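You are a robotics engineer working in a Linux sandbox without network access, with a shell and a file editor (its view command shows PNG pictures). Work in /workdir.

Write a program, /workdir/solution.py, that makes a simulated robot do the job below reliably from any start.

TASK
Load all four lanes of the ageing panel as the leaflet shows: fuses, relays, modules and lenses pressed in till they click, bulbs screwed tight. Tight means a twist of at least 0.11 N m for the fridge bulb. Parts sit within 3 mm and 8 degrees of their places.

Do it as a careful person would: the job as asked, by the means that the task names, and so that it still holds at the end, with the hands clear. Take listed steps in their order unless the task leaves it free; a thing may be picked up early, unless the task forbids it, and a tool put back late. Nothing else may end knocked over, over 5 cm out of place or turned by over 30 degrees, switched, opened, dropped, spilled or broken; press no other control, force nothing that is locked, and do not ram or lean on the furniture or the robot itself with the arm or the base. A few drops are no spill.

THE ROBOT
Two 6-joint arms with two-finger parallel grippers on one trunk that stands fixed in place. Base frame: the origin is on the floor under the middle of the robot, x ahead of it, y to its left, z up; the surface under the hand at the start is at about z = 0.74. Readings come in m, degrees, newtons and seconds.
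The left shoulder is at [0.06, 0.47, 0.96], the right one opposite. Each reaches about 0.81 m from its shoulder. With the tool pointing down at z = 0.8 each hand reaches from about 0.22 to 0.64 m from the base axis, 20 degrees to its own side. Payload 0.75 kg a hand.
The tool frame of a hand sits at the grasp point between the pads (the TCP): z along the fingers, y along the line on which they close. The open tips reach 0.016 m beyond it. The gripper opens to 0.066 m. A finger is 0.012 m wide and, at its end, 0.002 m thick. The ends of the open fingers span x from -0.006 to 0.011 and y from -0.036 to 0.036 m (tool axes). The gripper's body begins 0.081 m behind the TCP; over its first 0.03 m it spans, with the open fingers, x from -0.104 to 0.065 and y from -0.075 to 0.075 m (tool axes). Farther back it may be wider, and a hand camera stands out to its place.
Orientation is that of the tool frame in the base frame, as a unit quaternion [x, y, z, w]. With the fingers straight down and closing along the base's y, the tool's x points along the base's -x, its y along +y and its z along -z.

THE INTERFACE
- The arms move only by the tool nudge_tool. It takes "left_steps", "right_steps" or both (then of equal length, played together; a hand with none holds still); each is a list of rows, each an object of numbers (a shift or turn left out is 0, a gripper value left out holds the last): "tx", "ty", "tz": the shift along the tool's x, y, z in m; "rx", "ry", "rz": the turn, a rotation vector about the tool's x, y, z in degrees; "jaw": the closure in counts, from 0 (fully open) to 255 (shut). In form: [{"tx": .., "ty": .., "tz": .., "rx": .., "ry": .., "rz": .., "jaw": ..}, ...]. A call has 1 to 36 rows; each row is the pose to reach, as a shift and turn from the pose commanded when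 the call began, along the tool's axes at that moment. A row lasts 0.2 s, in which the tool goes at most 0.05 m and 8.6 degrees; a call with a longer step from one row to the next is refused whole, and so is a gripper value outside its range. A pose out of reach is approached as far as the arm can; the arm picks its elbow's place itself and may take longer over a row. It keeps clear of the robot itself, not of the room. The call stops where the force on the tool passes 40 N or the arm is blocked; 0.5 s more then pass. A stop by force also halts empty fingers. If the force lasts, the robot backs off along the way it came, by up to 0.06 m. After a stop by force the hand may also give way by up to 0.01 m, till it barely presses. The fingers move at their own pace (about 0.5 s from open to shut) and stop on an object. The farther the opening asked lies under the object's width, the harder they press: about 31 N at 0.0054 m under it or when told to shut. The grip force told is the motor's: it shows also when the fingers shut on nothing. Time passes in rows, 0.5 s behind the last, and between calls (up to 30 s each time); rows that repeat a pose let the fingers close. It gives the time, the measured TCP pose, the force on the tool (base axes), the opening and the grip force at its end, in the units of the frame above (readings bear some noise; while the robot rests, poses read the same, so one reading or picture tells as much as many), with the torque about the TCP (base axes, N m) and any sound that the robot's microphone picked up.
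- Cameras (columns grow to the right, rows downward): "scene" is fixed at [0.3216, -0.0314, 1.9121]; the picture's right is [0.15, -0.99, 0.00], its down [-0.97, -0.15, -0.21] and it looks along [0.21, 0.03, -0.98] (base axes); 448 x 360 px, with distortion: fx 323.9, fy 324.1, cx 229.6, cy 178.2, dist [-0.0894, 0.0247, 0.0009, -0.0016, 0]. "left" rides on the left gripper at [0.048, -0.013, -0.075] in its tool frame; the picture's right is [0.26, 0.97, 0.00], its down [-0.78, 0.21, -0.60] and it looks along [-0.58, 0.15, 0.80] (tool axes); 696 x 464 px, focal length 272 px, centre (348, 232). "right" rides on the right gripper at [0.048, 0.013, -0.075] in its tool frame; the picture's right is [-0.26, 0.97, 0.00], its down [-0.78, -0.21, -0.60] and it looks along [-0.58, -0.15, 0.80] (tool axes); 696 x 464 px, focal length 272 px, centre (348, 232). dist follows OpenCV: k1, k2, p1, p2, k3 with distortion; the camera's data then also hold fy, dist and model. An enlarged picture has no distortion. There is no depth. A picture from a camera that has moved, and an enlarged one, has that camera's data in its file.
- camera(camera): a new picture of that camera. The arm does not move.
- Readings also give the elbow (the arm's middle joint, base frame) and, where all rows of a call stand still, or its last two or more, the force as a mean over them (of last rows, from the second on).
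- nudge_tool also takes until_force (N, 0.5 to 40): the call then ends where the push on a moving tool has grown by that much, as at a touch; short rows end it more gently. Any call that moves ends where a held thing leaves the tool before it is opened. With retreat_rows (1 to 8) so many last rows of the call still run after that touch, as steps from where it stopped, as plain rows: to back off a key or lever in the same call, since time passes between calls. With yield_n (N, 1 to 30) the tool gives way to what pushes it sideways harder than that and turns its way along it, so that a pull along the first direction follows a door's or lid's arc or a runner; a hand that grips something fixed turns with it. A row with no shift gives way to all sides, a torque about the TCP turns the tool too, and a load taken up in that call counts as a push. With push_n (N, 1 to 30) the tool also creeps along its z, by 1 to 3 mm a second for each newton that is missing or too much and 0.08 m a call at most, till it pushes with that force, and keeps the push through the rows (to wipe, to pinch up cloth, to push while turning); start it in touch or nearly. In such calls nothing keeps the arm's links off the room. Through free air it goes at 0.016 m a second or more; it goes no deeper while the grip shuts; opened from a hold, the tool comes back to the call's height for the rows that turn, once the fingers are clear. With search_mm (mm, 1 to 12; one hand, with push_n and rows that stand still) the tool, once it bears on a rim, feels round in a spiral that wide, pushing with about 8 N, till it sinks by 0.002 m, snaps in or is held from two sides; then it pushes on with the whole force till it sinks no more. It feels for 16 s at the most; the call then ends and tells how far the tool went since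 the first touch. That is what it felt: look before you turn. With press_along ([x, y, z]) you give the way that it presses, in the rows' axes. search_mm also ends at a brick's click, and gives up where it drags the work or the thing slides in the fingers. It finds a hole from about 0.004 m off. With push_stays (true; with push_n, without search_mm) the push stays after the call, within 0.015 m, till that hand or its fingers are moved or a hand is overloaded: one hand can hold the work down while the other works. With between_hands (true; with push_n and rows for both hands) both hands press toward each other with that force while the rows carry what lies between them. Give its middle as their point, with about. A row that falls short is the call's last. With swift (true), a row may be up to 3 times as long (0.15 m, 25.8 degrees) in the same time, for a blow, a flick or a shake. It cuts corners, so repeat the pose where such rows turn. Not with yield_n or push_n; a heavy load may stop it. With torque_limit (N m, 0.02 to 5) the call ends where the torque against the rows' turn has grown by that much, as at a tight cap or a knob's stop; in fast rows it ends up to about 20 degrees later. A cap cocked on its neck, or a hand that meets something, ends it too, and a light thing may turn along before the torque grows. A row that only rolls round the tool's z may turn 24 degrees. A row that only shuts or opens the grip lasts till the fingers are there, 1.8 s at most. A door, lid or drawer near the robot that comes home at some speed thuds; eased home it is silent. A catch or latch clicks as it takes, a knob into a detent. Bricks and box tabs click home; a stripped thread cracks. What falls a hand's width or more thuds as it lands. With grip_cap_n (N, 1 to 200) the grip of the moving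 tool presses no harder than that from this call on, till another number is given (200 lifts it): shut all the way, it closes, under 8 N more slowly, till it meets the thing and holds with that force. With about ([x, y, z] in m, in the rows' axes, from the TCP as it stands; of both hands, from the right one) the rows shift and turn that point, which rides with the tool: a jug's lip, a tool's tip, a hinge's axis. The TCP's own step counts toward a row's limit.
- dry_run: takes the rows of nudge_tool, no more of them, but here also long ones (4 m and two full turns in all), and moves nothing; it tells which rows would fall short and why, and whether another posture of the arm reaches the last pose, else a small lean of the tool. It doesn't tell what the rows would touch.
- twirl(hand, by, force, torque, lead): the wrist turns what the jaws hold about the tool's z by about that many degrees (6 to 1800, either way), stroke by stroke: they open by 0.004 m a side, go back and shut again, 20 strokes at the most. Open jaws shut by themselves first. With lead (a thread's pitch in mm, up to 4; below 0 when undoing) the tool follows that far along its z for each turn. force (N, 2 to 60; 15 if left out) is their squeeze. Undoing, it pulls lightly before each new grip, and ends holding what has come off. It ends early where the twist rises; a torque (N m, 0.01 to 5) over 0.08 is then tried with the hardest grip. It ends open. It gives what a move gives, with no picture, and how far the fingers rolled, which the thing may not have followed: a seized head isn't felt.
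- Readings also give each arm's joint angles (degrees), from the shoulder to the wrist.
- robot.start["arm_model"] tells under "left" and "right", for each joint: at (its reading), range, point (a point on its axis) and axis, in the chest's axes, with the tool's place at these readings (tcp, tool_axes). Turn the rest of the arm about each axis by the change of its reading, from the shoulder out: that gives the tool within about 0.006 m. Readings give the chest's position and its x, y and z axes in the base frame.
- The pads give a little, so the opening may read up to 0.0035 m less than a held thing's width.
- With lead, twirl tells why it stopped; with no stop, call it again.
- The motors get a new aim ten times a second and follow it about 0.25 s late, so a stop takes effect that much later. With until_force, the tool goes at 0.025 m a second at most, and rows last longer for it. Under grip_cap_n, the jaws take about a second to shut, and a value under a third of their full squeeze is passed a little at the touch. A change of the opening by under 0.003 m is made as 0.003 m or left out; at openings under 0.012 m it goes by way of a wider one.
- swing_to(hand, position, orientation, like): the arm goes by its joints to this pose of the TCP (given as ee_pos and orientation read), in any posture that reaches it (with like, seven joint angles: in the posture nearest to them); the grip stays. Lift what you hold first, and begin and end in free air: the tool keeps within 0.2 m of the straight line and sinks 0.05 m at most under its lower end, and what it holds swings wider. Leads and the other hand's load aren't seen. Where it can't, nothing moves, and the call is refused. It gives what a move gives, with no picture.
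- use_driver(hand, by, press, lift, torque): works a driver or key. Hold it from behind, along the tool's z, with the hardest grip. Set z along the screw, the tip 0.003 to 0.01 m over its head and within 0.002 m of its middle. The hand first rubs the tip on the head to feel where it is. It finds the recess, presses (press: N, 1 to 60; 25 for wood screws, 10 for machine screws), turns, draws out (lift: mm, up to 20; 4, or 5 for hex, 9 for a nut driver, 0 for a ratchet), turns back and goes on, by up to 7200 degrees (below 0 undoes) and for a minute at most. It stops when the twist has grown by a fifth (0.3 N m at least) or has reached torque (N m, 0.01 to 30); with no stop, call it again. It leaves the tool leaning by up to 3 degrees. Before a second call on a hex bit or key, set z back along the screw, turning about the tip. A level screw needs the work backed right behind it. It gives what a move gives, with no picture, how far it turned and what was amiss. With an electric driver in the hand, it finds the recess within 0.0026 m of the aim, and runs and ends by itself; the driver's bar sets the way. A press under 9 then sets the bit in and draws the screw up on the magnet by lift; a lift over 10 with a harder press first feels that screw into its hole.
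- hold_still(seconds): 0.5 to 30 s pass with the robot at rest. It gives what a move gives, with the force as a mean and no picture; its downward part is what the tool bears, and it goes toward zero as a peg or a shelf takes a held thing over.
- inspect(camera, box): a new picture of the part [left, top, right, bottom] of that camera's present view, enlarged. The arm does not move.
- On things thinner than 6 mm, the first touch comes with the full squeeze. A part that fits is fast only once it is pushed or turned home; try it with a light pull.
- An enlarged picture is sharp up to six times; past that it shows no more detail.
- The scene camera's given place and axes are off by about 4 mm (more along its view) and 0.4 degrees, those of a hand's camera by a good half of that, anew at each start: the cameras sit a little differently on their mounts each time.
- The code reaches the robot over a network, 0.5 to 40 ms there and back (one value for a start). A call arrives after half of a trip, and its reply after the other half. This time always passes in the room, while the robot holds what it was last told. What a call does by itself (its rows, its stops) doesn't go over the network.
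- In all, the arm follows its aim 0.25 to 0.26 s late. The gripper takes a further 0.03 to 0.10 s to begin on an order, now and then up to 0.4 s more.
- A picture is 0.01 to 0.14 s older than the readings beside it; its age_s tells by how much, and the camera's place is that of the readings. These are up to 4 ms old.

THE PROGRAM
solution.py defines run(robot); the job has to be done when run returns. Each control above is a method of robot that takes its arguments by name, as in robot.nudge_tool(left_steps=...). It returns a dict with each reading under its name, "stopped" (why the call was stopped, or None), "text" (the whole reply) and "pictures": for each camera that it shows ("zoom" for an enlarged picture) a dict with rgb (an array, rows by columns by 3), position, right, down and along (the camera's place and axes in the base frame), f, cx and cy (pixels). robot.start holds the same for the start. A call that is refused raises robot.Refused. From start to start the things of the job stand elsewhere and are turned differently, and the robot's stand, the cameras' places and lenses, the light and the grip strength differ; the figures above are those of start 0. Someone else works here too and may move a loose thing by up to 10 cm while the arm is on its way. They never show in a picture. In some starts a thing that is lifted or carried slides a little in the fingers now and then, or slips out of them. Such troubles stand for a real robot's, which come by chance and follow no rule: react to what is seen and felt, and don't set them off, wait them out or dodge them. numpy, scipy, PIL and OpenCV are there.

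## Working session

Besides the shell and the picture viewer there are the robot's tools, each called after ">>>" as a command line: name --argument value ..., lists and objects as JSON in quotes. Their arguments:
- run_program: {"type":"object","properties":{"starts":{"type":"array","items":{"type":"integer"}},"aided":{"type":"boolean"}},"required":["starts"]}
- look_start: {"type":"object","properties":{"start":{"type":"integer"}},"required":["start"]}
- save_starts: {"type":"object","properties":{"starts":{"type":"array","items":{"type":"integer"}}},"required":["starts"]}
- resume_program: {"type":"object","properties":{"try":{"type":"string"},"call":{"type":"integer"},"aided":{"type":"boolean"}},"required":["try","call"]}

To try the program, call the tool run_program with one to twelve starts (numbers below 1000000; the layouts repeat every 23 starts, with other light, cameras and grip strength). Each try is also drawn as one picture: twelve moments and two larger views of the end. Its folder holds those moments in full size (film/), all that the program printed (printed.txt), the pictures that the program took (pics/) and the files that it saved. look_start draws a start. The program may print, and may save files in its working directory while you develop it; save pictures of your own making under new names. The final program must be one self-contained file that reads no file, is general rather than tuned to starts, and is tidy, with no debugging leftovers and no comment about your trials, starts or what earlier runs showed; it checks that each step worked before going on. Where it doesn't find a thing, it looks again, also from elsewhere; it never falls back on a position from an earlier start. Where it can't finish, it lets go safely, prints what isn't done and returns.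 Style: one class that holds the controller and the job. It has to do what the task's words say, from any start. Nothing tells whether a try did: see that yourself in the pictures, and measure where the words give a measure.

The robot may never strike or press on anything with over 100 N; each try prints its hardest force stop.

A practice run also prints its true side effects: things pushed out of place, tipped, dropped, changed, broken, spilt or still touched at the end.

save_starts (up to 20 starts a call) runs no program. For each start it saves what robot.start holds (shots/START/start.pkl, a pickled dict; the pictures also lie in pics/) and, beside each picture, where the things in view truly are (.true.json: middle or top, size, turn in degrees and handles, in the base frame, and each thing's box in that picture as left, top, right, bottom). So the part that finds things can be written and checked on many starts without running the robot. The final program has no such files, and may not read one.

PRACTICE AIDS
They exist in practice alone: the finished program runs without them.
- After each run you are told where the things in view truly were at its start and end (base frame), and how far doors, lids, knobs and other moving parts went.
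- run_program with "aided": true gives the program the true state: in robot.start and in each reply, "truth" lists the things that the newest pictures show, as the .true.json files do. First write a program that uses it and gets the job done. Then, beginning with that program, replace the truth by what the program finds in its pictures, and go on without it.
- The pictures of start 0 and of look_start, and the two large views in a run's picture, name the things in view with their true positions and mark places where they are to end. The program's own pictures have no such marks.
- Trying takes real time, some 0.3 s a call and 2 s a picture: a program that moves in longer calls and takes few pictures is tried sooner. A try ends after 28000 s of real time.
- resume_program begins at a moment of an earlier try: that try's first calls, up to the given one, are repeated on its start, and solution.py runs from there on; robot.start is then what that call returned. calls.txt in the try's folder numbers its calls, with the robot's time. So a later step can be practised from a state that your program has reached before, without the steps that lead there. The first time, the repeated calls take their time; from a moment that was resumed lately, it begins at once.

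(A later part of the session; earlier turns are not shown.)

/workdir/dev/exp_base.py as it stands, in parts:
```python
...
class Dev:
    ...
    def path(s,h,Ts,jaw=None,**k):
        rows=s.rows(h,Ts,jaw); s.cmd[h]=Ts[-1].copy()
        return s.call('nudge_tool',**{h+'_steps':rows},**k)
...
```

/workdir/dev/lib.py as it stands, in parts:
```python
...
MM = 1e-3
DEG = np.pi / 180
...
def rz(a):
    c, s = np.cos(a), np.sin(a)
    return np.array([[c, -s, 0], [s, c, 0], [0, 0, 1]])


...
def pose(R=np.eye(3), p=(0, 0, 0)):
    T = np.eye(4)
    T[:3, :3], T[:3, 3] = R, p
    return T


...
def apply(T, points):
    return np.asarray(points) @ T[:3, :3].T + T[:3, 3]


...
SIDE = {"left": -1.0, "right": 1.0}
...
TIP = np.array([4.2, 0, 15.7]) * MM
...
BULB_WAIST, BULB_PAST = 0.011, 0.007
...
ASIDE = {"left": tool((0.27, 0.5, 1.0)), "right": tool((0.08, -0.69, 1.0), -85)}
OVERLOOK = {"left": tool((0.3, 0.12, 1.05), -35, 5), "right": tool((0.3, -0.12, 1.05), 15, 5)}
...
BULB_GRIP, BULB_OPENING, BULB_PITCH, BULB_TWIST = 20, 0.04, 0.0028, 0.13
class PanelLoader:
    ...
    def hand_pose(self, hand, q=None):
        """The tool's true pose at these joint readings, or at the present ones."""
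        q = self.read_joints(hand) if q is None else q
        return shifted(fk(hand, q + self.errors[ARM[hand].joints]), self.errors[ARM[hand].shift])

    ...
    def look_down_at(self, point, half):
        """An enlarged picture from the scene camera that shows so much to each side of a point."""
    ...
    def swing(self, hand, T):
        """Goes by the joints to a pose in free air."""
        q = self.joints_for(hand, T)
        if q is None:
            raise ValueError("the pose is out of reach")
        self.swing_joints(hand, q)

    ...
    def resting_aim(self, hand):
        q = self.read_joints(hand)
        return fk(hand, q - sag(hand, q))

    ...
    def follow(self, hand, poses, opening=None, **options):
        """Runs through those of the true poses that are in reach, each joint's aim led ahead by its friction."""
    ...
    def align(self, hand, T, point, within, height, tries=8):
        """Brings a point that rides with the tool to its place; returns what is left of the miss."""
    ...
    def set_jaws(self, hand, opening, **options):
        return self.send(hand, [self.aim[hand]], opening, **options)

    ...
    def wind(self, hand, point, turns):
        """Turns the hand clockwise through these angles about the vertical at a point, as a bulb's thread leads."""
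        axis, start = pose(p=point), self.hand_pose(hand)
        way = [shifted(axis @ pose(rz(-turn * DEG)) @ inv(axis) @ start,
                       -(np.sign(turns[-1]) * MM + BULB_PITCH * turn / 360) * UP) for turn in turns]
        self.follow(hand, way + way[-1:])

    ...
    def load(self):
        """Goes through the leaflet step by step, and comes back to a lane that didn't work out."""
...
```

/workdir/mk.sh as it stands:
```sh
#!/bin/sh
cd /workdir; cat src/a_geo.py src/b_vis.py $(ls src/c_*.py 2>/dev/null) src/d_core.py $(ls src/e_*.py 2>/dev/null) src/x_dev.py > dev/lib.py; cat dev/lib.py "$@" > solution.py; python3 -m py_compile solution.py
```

```bash
cd /workdir && grep -n -A6 "^def grasp" src/*.py | head -12; python3 - <<'EOF'
C=[(int(l.split()[0]),float(l.split()[1]),l.split()[3]) for l in open('runs/071_start4617/calls.txt')]
print(' '.join('#%d:%.1f'%(C[i][0],C[i][1]-C[i-1][1]) for i in range(1026,1040)))
EOF
cat > dev/x_tight.py <<'EOF'
def go(d):
    h='right'
    def tell(tag):
        r=d.reading; t=d.robot.camera(camera=h).get('truth') or []
        lever=d.hand_pose(h)[:3,3]-axis
        tw=(r[h+'_moment']+np.cross(lever,r[h+'_force']))[2]; T=d.hand_pose(h)
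        print(tag,'hand yaw %.0f'%(np.arctan2(-T[0,1],T[1,1])/DEG),'twist %.3f'%tw,'w',r[h+'_grip_width'],r[h+'_grip_force'],r[h+'_force'],r.get('stopped'),[l for l in r['text'].split('\n') if 'heard' in l],[(x['centre'],x['yaw'],x['tilt']) for x in t if 'bulb' in x['name'] and abs(x['centre'][1]+0.065)<0.01])
    d.aim={a:d.resting_aim(a) for a in SIDE}
    T0=d.hand_pose(h); axis=apply(T0,[0,0,-BULB_PAST]); tell('start')
    d.swing(h,T0)
    def at(turn): return pose(p=axis)@pose(rz(-turn*DEG))@pose(p=-axis)@T0
    for grip in (0,20,0,200):
        d.follow(h,[at(-5),at(0),at(0)]); d.align(h,at(0),TIP,1.5*MM,2.5*MM,tries=3)
        if grip: d.set_jaws(h,0,grip_cap_n=grip)
        d.wind(h,axis,[0,5,10,15]); tell('grip %d'%grip)
        d.set_jaws(h,BULB_OPENING); d.follow(h,[at(10),at(5),at(0)])
    tell('end')
EOF
./mk.sh dev/x_tight.py
```

```text
src/c_parts.py:58:def grasp(point, yaw, lean, past=0.0):
src/c_parts.py-59-    """The tool's pose with its fingertips at a point, or so far past it."""
src/c_parts.py-60-    T = tool((0, 0, 0), yaw, lean)
src/c_parts.py-61-    return shifted(T, point - T[:3, :3] @ (TIP - past * UP))
src/c_parts.py-62-
src/c_parts.py-63-
src/c_parts.py-64-def backed_off(T, height):
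#1027:3.7 #1028:0.0 #1029:1.1 #1030:3.7 #1031:0.9 #1032:1.9 #1033:0.9 #1034:1.5 #1035:1.0 #1036:1.9 #1037:7.8 #1038:6.3 #1039:0.1 #1040:2.4
```

>>> resume_program --try "071_start4617" --call 1032 --aided true

```text
start 4617: the program ran to its end; ended at 1751 s after 26 calls; force stops 0; side effects: none; picture: runs/072_start4617/film.png
truly, at the start (base frame, m): banded fuse middle [0.582, 0.291, 0.753], turned -4.0 degrees; banded fuse middle [0.578, 0.233, 0.753], turned -4.0 degrees; banded fuse middle [0.574, 0.178, 0.753], turned -4.0 degrees; banded fuse middle [0.57, 0.118, 0.753], turned -4.0 degrees; blue relay middle [0.387, 0.261, 0.758], turned -98.0 degrees; black relay middle [0.375, 0.054, 0.758], turned -55.0 degrees; black relay middle [0.429, 0.095, 0.758], turned -88.0 degrees; blue relay middle [0.346, 0.155, 0.758], turned -128.0 degrees; chip module middle [0.519, -0.34, 0.746], turned -84.0 degrees; chip module middle [0.448, -0.334, 0.746], turned -116.0 degrees; chip module middle [0.428, -0.483, 0.746], turned -110.0 degrees; chip module middle [0.469, -0.531, 0.746], turned -88.0 degrees; clear lens middle [0.659, -0.325, 0.751], turned -105.0 degrees; orange lens middle [0.502, -0.421, 0.751], turned -125.0 degrees; clear lens middle [0.652, -0.404, 0.751], turned -82.0 degrees; orange lens middle [0.698, -0.556, 0.751], turned -124.0 degrees
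truly, at the end (base frame, m): banded fuse middle [0.521, 0.005, 0.775], turned -90.0 degrees; banded fuse middle [0.521, -0.065, 0.775], turned -90.0 degrees; banded fuse middle [0.521, -0.136, 0.775], turned -90.0 degrees; banded fuse middle [0.521, -0.205, 0.775], turned -90.0 degrees; blue relay middle [0.563, 0.005, 0.783], turned 90.0 degrees; black relay middle [0.563, -0.136, 0.783], turned -91.0 degrees; black relay middle [0.562, -0.066, 0.783], turned -89.0 degrees; blue relay middle [0.563, -0.205, 0.782], turned 91.0 degrees; chip module middle [0.469, 0.005, 0.771], turned 90.0 degrees; clear lens middle [0.469, 0.005, 0.776], turned 90.0 degrees; orange lens middle [0.469, -0.065, 0.776], turned 89.0 degrees; orange lens middle [0.469, -0.205, 0.776], turned 90.0 degrees; fridge bulb middle [0.652, 0.284, 0.776], turned -81.0 degrees; fridge bulb middle [0.611, -0.065, 0.799], turned -171.0 degrees; fridge bulb middle [0.611, -0.135, 0.799], turned -169.0 degrees; fridge bulb middle [0.611, -0.205, 0.799], turned 169.0 degrees
start hand yaw 19 twist -0.017 w 0.0403 0.0 [9.3, 7.9, -4.4] None [] []
grip 0 hand yaw 4 twist 0.077 w 0.0403 0.0 [-9.6, -10.3, 0.5] None [] []
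grip 20 hand yaw 4 twist 0.134 w 0.0232 19.3 [-10.3, -9.8, 1.9] None [] []
grip 0 hand yaw 4 twist 0.057 w 0.0403 0.1 [-9.7, -9.5, 2.3] None [] []
grip 200 hand yaw 4 twist 0.283 w 0.023 32.8 [-9.8, -9.9, 1.2] None [] []
end hand yaw 19 twist -0.037 w 0.04 0.1 [11.3, 10.3, -4.8] None [] []
```

```bash
cd /workdir && cp dev/final_063.py solution.py; for r in $(ls -d runs/0[3-5]*/ | sed 's/runs\///; s/_start.*//' | sort -u); do n=$(grep -l "stroke" runs/${r}_*/dev.txt 2>/dev/null | wc -l); [ $n -gt 0 ] && echo -n "$r:$n "; done; echo; python3 - <<'EOF'
import glob,numpy as np
rows=[]
for R in sorted(glob.glob('/workdir/runs/0[3-5]*')):
    try: L=open(R+'/dev.txt').read().split('\n')
    except: continue
    out=[];cur=None
    for l in L:
        w=l.split()
        if w[:1]==['stroke']: cur=[];out.append((w[1],cur))
        elif w[:1]==['bulb'] and cur is not None: z=float(w[1])
        elif w[:1]==['twist'] and cur is not None and len(w)>2: cur.append((z,float(w[1]),int(w[2]),int(w[3]) if len(w)>3 else 0))
    s=[]
    for h,c in out:
        c=np.array(c)
        if len(c)<5 or not (c[:,0]>1.5).any(): continue
        run=np.median(c[c[:,0]>1.5,1]); s.append('%s run%.2f %s g%d'%(h[0],run,' '.join('%+.2f%s'%(t-run,'s' if n==4 else '') for _,t,g,n in c[-3:]),c[-1,2]))
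    if s: rows.append(R[-13:]+' '+' | '.join(s))
print('\n'.join(rows[-26:]))
EOF
```

```text
035:2 037:4 039:11 042:12 043:12 044:1 046:3 051:6 055:12 Traceback (most recent call last):
  File "<stdin>", line 11, in <module>
ValueError: invalid literal for int() with base 10: '['
```

```bash
cd /workdir && cat > dev/tw2.py <<'EOF'
import glob,sys,numpy as np
for p in sys.argv[1:]:
  for R in sorted(glob.glob('/workdir/runs/%s*'%p)):
    try: L=open(R+'/dev.txt').read().split('\n')
    except: continue
    out=[];cur=None
    for l in L:
        w=l.split()
        if w[:1]==['stroke']: cur=[];out.append((w[1],cur))
        elif w[:1]==['bulb'] and cur is not None: z=float(w[1])
        elif w[:1]==['twist'] and cur is not None and len(w)>2: cur.append((z,float(w[1]),int(w[2]),int(w[3]) if len(w)>3 else 0))
    s=[]
    for h,c in out:
        c=np.array(c)
        if len(c)<5 or not (c[:,0]>1.5).any(): continue
        run=np.median(c[c[:,0]>1.5,1]); s.append('%s %.2f: %s g%d'%(h[0],run,' '.join('%+.2f%s'%(t-run,'s' if n==4 else '') for _,t,g,n in c[-3:]),c[-1,2]))
    if s: print(R[-4:]+' '+' | '.join(s))
EOF
python3 dev/tw2.py 051 055; python3 - <<'EOF'
# stalled cycles per bulb in the final program's tries (9+ calls between pictures of one stance)
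import glob,os,json,numpy as np
for R in sorted(glob.glob('/workdir/runs/063*')+glob.glob('/workdir/runs/071*')):
    C=[(int(l.split()[0]),float(l.split()[1]),l.split()[3]) for l in open(R+'/calls.txt')]
    fs=[f for f in sorted(glob.glob(R+'/pics/*.json'),key=lambda f:int(os.path.basename(f).split('_')[0])) if not os.path.basename(f).startswith('000') and 'true' not in f]
    P=[c for c in C if c[2] in('camera','inspect')]; J=[np.array(json.load(open(f))['position']) for f in fs]
    out=[];i=0
    while i<len(P):
        k=i
        while k+1<len(P) and np.linalg.norm(J[k+1]-J[k])<0.007 and P[k+1][2]=='camera': k+=1
        if k-i>=6:
            gaps=np.diff([p[0] for p in P[i:k+1]]); n=0
            while n<len(gaps) and gaps[-1-n]>=9: n+=1
            out.append(n+1)
        i=k+1
    print(R[-4:],out,end='  ')
EOF
```

```text
t506 r 0.07: +0.27 +0.28 +0.26s g20 | r 0.15: +0.00 +0.10 +0.13s g20 | r 0.17: +0.16 +0.12 +0.16s g20 | l 0.14: +0.22 +0.23 +0.26s g20
t511 r 0.06: +0.17 +0.15 +0.15s g20 | r 0.10: +0.10 +0.15 +0.18s g20 | r 0.12: +0.17 +0.04 +0.22s g20 | l 0.17: +0.19 +0.17 +0.20s g20
t513 r 0.07: +0.34 +0.34 +0.30s g20 | r 0.12: +0.19 +0.25 +0.24s g20 | r 0.08: +0.27 +0.25 +0.25s g20 | l 0.20: +0.17 +0.11 +0.19s g20
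t514 r 0.11: +0.24 +0.26 +0.26s g20 | r 0.17: +0.20 +0.27 +0.20s g20 | r 0.17: +0.19 +0.13 +0.22s g20 | l 0.16: +0.23 +0.28 +0.29s g23
t515 r 0.08: +0.20 +0.23 +0.26s g20 | r 0.14: +0.11 +0.14 +0.17s g20 | r 0.09: +0.21 +0.23 +0.32s g20 | l 0.20: +0.13 +0.21 +0.20s g20
t516 r 0.07: +0.09 +0.18 +0.20s g20 | r 0.11: +0.21 +0.21 +0.17s g20 | r 0.13: +0.23 +0.27 +0.26s g20 | l 0.18: +0.19s +0.21 +0.20s g20
1529 r 0.09: +0.19 +0.15 +0.15s g20 | r 0.15: +0.19 -0.05 +0.27s g20 | r 0.08: +0.21 +0.23 +0.26s g20 | l 0.17: +0.21 +0.23 +0.20s g20
1530 r 0.10: +0.23 +0.21 +0.26s g20 | r 0.17: +0.18 +0.17 +0.13s g20 | r 0.12: +0.27 +0.20 +0.26s g20 | l 0.17: +0.22 +0.11 +0.14s g20
1531 r 0.08: +0.25 +0.28 +0.27s g20 | r 0.13: +0.24 +0.28 +0.23s g20 | r 0.14: +0.20 +0.22 +0.30s g20 | l 0.13: +0.19 +0.23 +0.14s g20
1532 r 0.11: +0.42 +0.42 +0.29s g20 | r 0.15: +0.26 +0.34 +0.30s g20 | r 0.10: +0.24 +0.23 +0.21s g20 | l 0.17: +0.37 +0.36 +0.35s g20
1533 r 0.07: +0.18 -0.01 +0.14s g20 | r 0.12: +0.13 +0.14 +0.22s g20 | r 0.13: +0.36 +0.36 +0.32s g20 | l 0.14: +0.30 +0.25 +0.25s g20
1534 r 0.08: +0.22 +0.23 +0.28s g20 | r 0.11: +0.19 +0.15 +0.18s g20 | r 0.16: +0.22 +0.28 +0.32s g20 | l 0.18: +0.17 +0.18 +0.13s g20
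1535 r 0.08: +0.14 +0.10 +0.12s g20 | r 0.14: +0.07 +0.14 -0.15s g20 | r 0.16: +0.27 +0.25 +0.16s g20 | l 0.15: +0.15 +0.09 +0.17s g20
1536 r 0.09: +0.26 +0.24 +0.27s g20 | r 0.13: +0.29 +0.32 +0.34s g20 | r 0.10: +0.21 +0.24 +0.19s g20 | l 0.14: +0.21 +0.25 +0.25s g20
1537 r 0.05: +0.03s +0.21 +0.09s g23 | r 0.11: +0.05 +0.24 +0.22s g20 | r 0.12: +0.26 +0.26 +0.04s g20 | l 0.17: +0.18 +0.15 +0.19s g20
1538 r 0.09: +0.29 +0.31 +0.28s g20 | r 0.14: +0.23 +0.35 +0.05s g20 | r 0.11: +0.17 +0.14 +0.11s g20 | l 0.24: +0.24 +0.21 +0.24s g20
1539 r 0.11: +0.26 +0.23 +0.34s g20 | r 0.13: +0.14 +0.19 +0.08s g20 | r 0.15: +0.32 +0.32 +0.38s g20 | l 0.19: -0.01 +0.15 +0.31s g20
1540 r 0.10: +0.25 +0.29 +0.05s g20 | r 0.17: +0.29 +0.26 +0.24s g20 | r 0.12: +0.10s +0.25 +0.07s g23 | l 0.18: +0.28 +0.25 +0.31s g23
4600 [1, 1, 1, 1, 1, 1]  4601 [1, 1, 1, 1, 1]  4602 [1, 1, 1, 1, 1]  4603 [1, 1, 3, 1, 1]  4604 [1, 1, 1, 1, 1, 1, 1, 1]  4605 [1, 1, 1, 1, 1, 1, 1, 1]  4606 [1, 1, 1, 1, 1]  4607 [1, 1, 1, 1, 1, 1, 1, 1]  4608 [1, 1, 1, 1, 1, 1, 1]  4609 [1, 2, 1, 1, 1]  4610 [1, 1, 1, 1, 1, 1, 1, 1]  4611 [1, 1, 1, 1, 1, 1, 1]  4612 [1, 1, 1, 1, 1, 1]  4613 [3, 1, 1, 1]  4614 [1, 1, 1, 1, 1]  4615 [1, 2, 1, 1, 1]  4616 [1, 1, 1, 1, 1, 1]  4617 [1, 1, 1, 11, 1]  4618 [1, 1, 1, 1, 1]  4619 [1, 1, 1, 1, 1, 1, 1]  4620 [1, 1, 1, 1, 1, 1, 1, 1, 1]  4621 [1, 1, 1, 1, 1]  4622 [1, 1, 1, 1, 1, 2, 1]  
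```

```bash
cd /workdir; python3 - <<'EOF'
import glob,numpy as np
M=[];within=[];B=[]
for p in ('042','043','044','046','051','055'):
  for R in sorted(glob.glob('/workdir/runs/%s*'%p)):
    try: L=open(R+'/dev.txt').read().split('\n')
    except: continue
    out=[];cur=None
    for l in L:
        w=l.split()
        try:
            if w[:1]==['stroke']: cur=[];out.append(cur)
            elif w[:1]==['bulb'] and cur is not None: z=float(w[1])
            elif w[:1]==['twist'] and cur is not None: cur.append((z,float(w[1]),int(w[2])))
        except Exception: pass
    s=[]
    for c in out:
        c=np.array(c)
        if len(c)<6 or not (c[:,0]>1.5).any(): continue
        run=np.median(c[c[:,0]>1.5,1]); r=(c[-3:,1]-run)*20/c[-3:,2]; s.append(np.median(r)); within.append(r.std(ddof=1)); B.append(c[-1,2])
    if len(s)>2: M.append((np.mean(s),np.std(s,ddof=1),R[-13:]))
M.sort(); print(len(M),'starts; mean rise at 20 N:',[round(float(m[0]),2) for m in M]); print('between bulbs',np.mean([m[1] for m in M]).round(3),'within',np.median(within).round(3),np.mean(within).round(3),'last grips',np.unique(B,return_counts=True)); print(M[:4])
EOF
echo; grep -il "crack\|strip" runs/*/dev.txt runs/*/printed.txt 2>/dev/null | head; grep -h "heard" runs/*/dev.txt | sed 's/.*heard: *//' | tr -d "]'" | sort | uniq -c | sort -rn | head
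```

```text
45 starts; mean rise at 20 N: [0.08, 0.14, 0.15, 0.16, 0.16, 0.17, 0.17, 0.18, 0.18, 0.18, 0.18, 0.18, 0.19, 0.19, 0.19, 0.19, 0.19, 0.19, 0.19, 0.2, 0.2, 0.2, 0.2, 0.21, 0.21, 0.21, 0.21, 0.21, 0.21, 0.21, 0.21, 0.22, 0.22, 0.22, 0.22, 0.22, 0.22, 0.23, 0.23, 0.25, 0.25, 0.26, 0.28, 0.31, 0.32]
between bulbs 0.055 within 0.073 0.082 last grips (array([20., 22., 23., 24., 26., 28., 32., 38., 44.]), array([138,  19,   4,   8,   7,   1,   1,   1,   1]))
[(np.float64(0.08136904761904762), np.float64(0.10140851858558703), '/046_start511'), (np.float64(0.1426923076923077), np.float64(0.0349104235520543), 's/042_start30'), (np.float64(0.15), np.float64(0.0735980072193987), '055_start1535'), (np.float64(0.16295454545454546), np.float64(0.06803468974181086), 's/042_start20')]

   1076 snap
     28 snap / stops so far: 1, the hardest at 40 N
     11 snap / stops so far: 1, the hardest at 45 N
      6 snap / stops so far: 1, the hardest at 48 N
      6 pop
      5 snap / stops so far: 2, the hardest at 44 N
      4 snap / stops so far: 6, the hardest at 40 N
      1 thud / hardest press of base, trunk or arm so far: 46 N / stops so far: 6
      1 thud
      1 snap / stops so far: 4, the hardest at 62 N
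```

```bash
cd /workdir && cat > dev/x_end.py <<'EOF'
def go(d):
    for h in SIDE: d.swing(h,ASIDE[h])
    seen={}
    def add(r):
        for x in r.get('truth') or []: seen[(x['name'],tuple(x['centre']))]=(x['yaw'],x['tilt'])
    add(d.robot.camera(camera='scene')); d.look_down_at(np.array([0.54,-0.1,0.77]),0.17); add(d.robot.last)
    for h in SIDE:
        d.swing(h,OVERLOOK[h]); add(d.robot.camera(camera=h)); d.swing(h,ASIDE[h])
    for k in sorted(seen): print(k[0],k[1],seen[k])
EOF
./mk.sh dev/x_end.py
```

```text
(no output)
```

>>> resume_program --try "071_start4620" --call 1351 --aided true

```text
start 4620: the program crashed; ended at 2185 s after 3 calls; force stops 0; side effects: none; picture: runs/073_start4620/film.png
truly, at the start (base frame, m): banded fuse middle [0.572, 0.292, 0.753], turned -6.0 degrees; banded fuse middle [0.566, 0.234, 0.753], turned -6.0 degrees; banded fuse middle [0.561, 0.178, 0.753], turned -6.0 degrees; banded fuse middle [0.555, 0.119, 0.753], turned -6.0 degrees; blue relay middle [0.431, 0.307, 0.758], turned -119.0 degrees; black relay middle [0.394, 0.075, 0.758], turned -94.0 degrees; black relay middle [0.35, 0.052, 0.758], turned -64.0 degrees; blue relay middle [0.502, 0.278, 0.758], turned -101.0 degrees; chip module middle [0.511, -0.339, 0.746], turned -106.0 degrees; chip module middle [0.389, -0.279, 0.746], turned -98.0 degrees; chip module middle [0.394, -0.426, 0.746], turned -57.0 degrees; chip module middle [0.525, -0.565, 0.746], turned -126.0 degrees; clear lens middle [0.6, -0.298, 0.751], turned -95.0 degrees; orange lens middle [0.578, -0.45, 0.751], turned -93.0 degrees; clear lens middle [0.703, -0.394, 0.751], turned -108.0 degrees; orange lens middle [0.617, -0.518, 0.751], turned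 -67.0 degrees
truly, at the end (base frame, m): banded fuse middle [0.521, 0.006, 0.775], turned -90.0 degrees; banded fuse middle [0.521, -0.066, 0.775], turned -90.0 degrees; banded fuse middle [0.521, -0.136, 0.775], turned -90.0 degrees; banded fuse middle [0.521, -0.206, 0.775], turned -90.0 degrees; blue relay middle [0.563, 0.005, 0.782], turned 91.0 degrees; black relay middle [0.563, -0.066, 0.783], turned -89.0 degrees; black relay middle [0.562, -0.135, 0.782], turned -91.0 degrees; blue relay middle [0.563, -0.205, 0.782], turned 91.0 degrees; chip module middle [0.469, 0.005, 0.771], turned -90.0 degrees; chip module middle [0.469, -0.135, 0.771], turned -90.0 degrees; clear lens middle [0.469, 0.005, 0.776], turned -91.0 degrees; orange lens middle [0.469, -0.065, 0.776], turned -90.0 degrees; clear lens middle [0.469, -0.135, 0.776], turned 90.0 degrees; orange lens middle [0.469, -0.205, 0.776], turned -90.0 degrees; fridge bulb middle [0.611, 0.005, 0.799], turned -56.0 degrees; fridge bulb middle [0.611, -0.065, 0.799], turned 179.0 degrees
Traceback (most recent call last):
  File "solution.py", line 1855, in run
    try: go(d)
         ~~^^^
  File "solution.py", line 1863, in go
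    add(d.robot.camera(camera='scene')); d.look_down_at(np.array([0.54,-0.1,0.77]),0.17); add(d.robot.last)
                                         ~~~~~~~~~~~~~~^^^^^^^^^^^^^^^^^^^^^^^^^^^^^^^^^
  File "solution.py", line 897, in look_down_at
    picture = self.robot.start["pictures"]["scene"]
              ~~~~~~~~~~~~~~~~~~~~~~~~~~~~^^^^^^^^^
KeyError: 'scene'
```

```bash
cd /workdir && cp dev/final_063.py solution.py && cmp solution.py runs/071_start4622/solution.py && cmp solution.py runs/063_start4600/solution.py && python3 -m py_compile solution.py && echo "solution.py is the file of the last 23 tries"; python3 - <<'EOF'
import cv2,glob,numpy as np
ims=[]
for R in sorted(glob.glob('runs/071_*')):
    im=cv2.imread(sorted(glob.glob(R+'/film/*.png'))[-1])[95:295,230:530]
    im=cv2.resize(im,(420,280),interpolation=cv2.INTER_CUBIC); cv2.putText(im,R[-4:],(4,18),0,0.6,(0,0,255),2); ims.append(im)
ims.append(0*ims[0])
cv2.imwrite('v/b.png',np.vstack([np.hstack(ims[i:i+4]) for i in range(0,12,4)]))
EOF
```

```text
solution.py is the file of the last 23 tries
```

View /workdir/v/b.png

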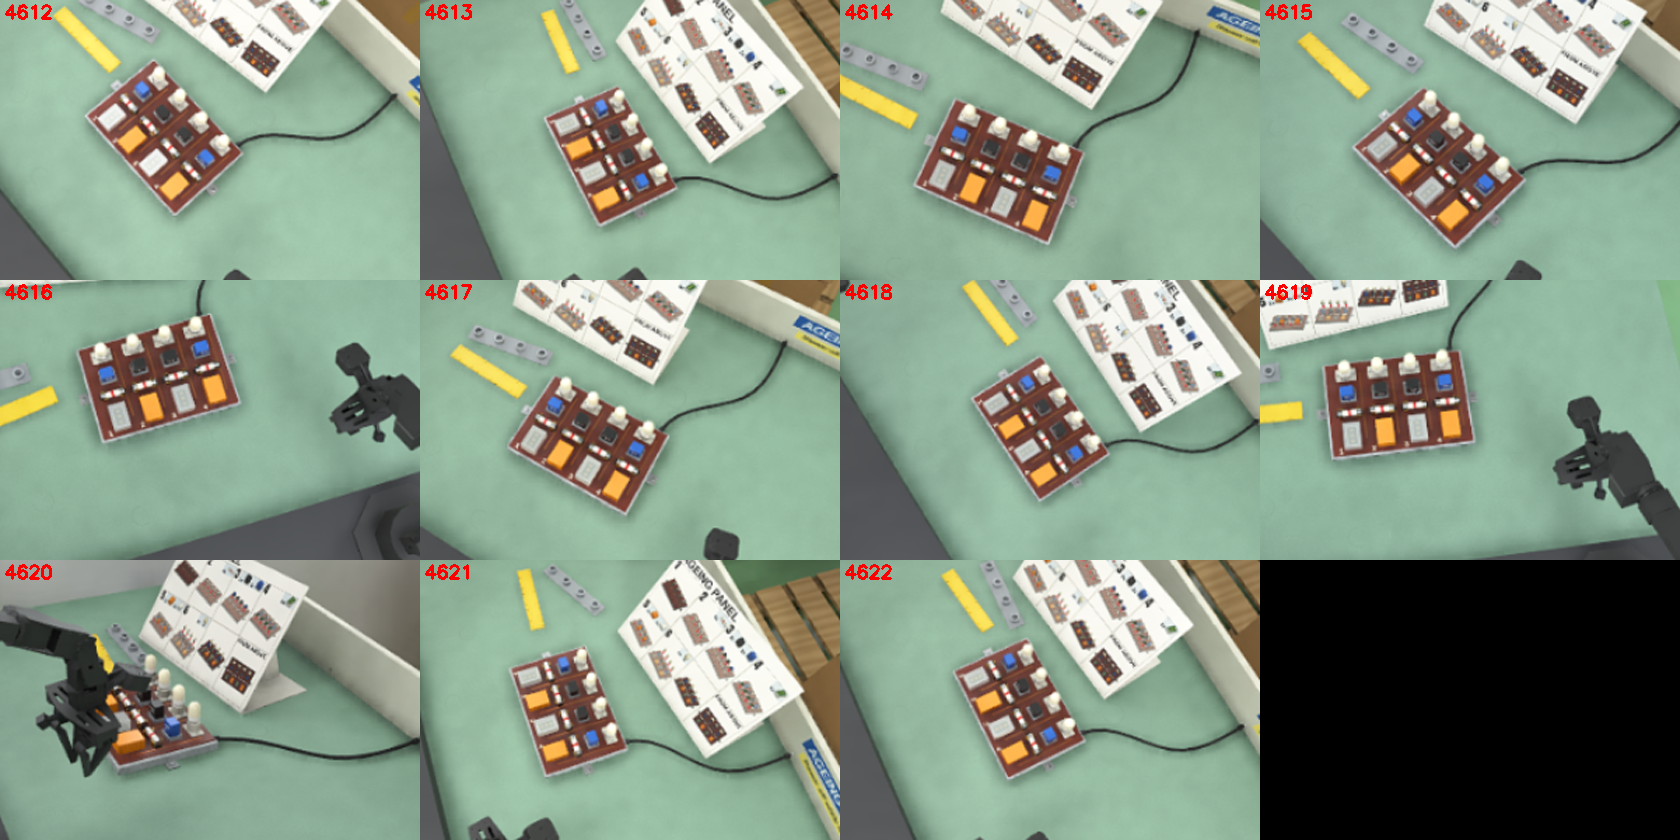

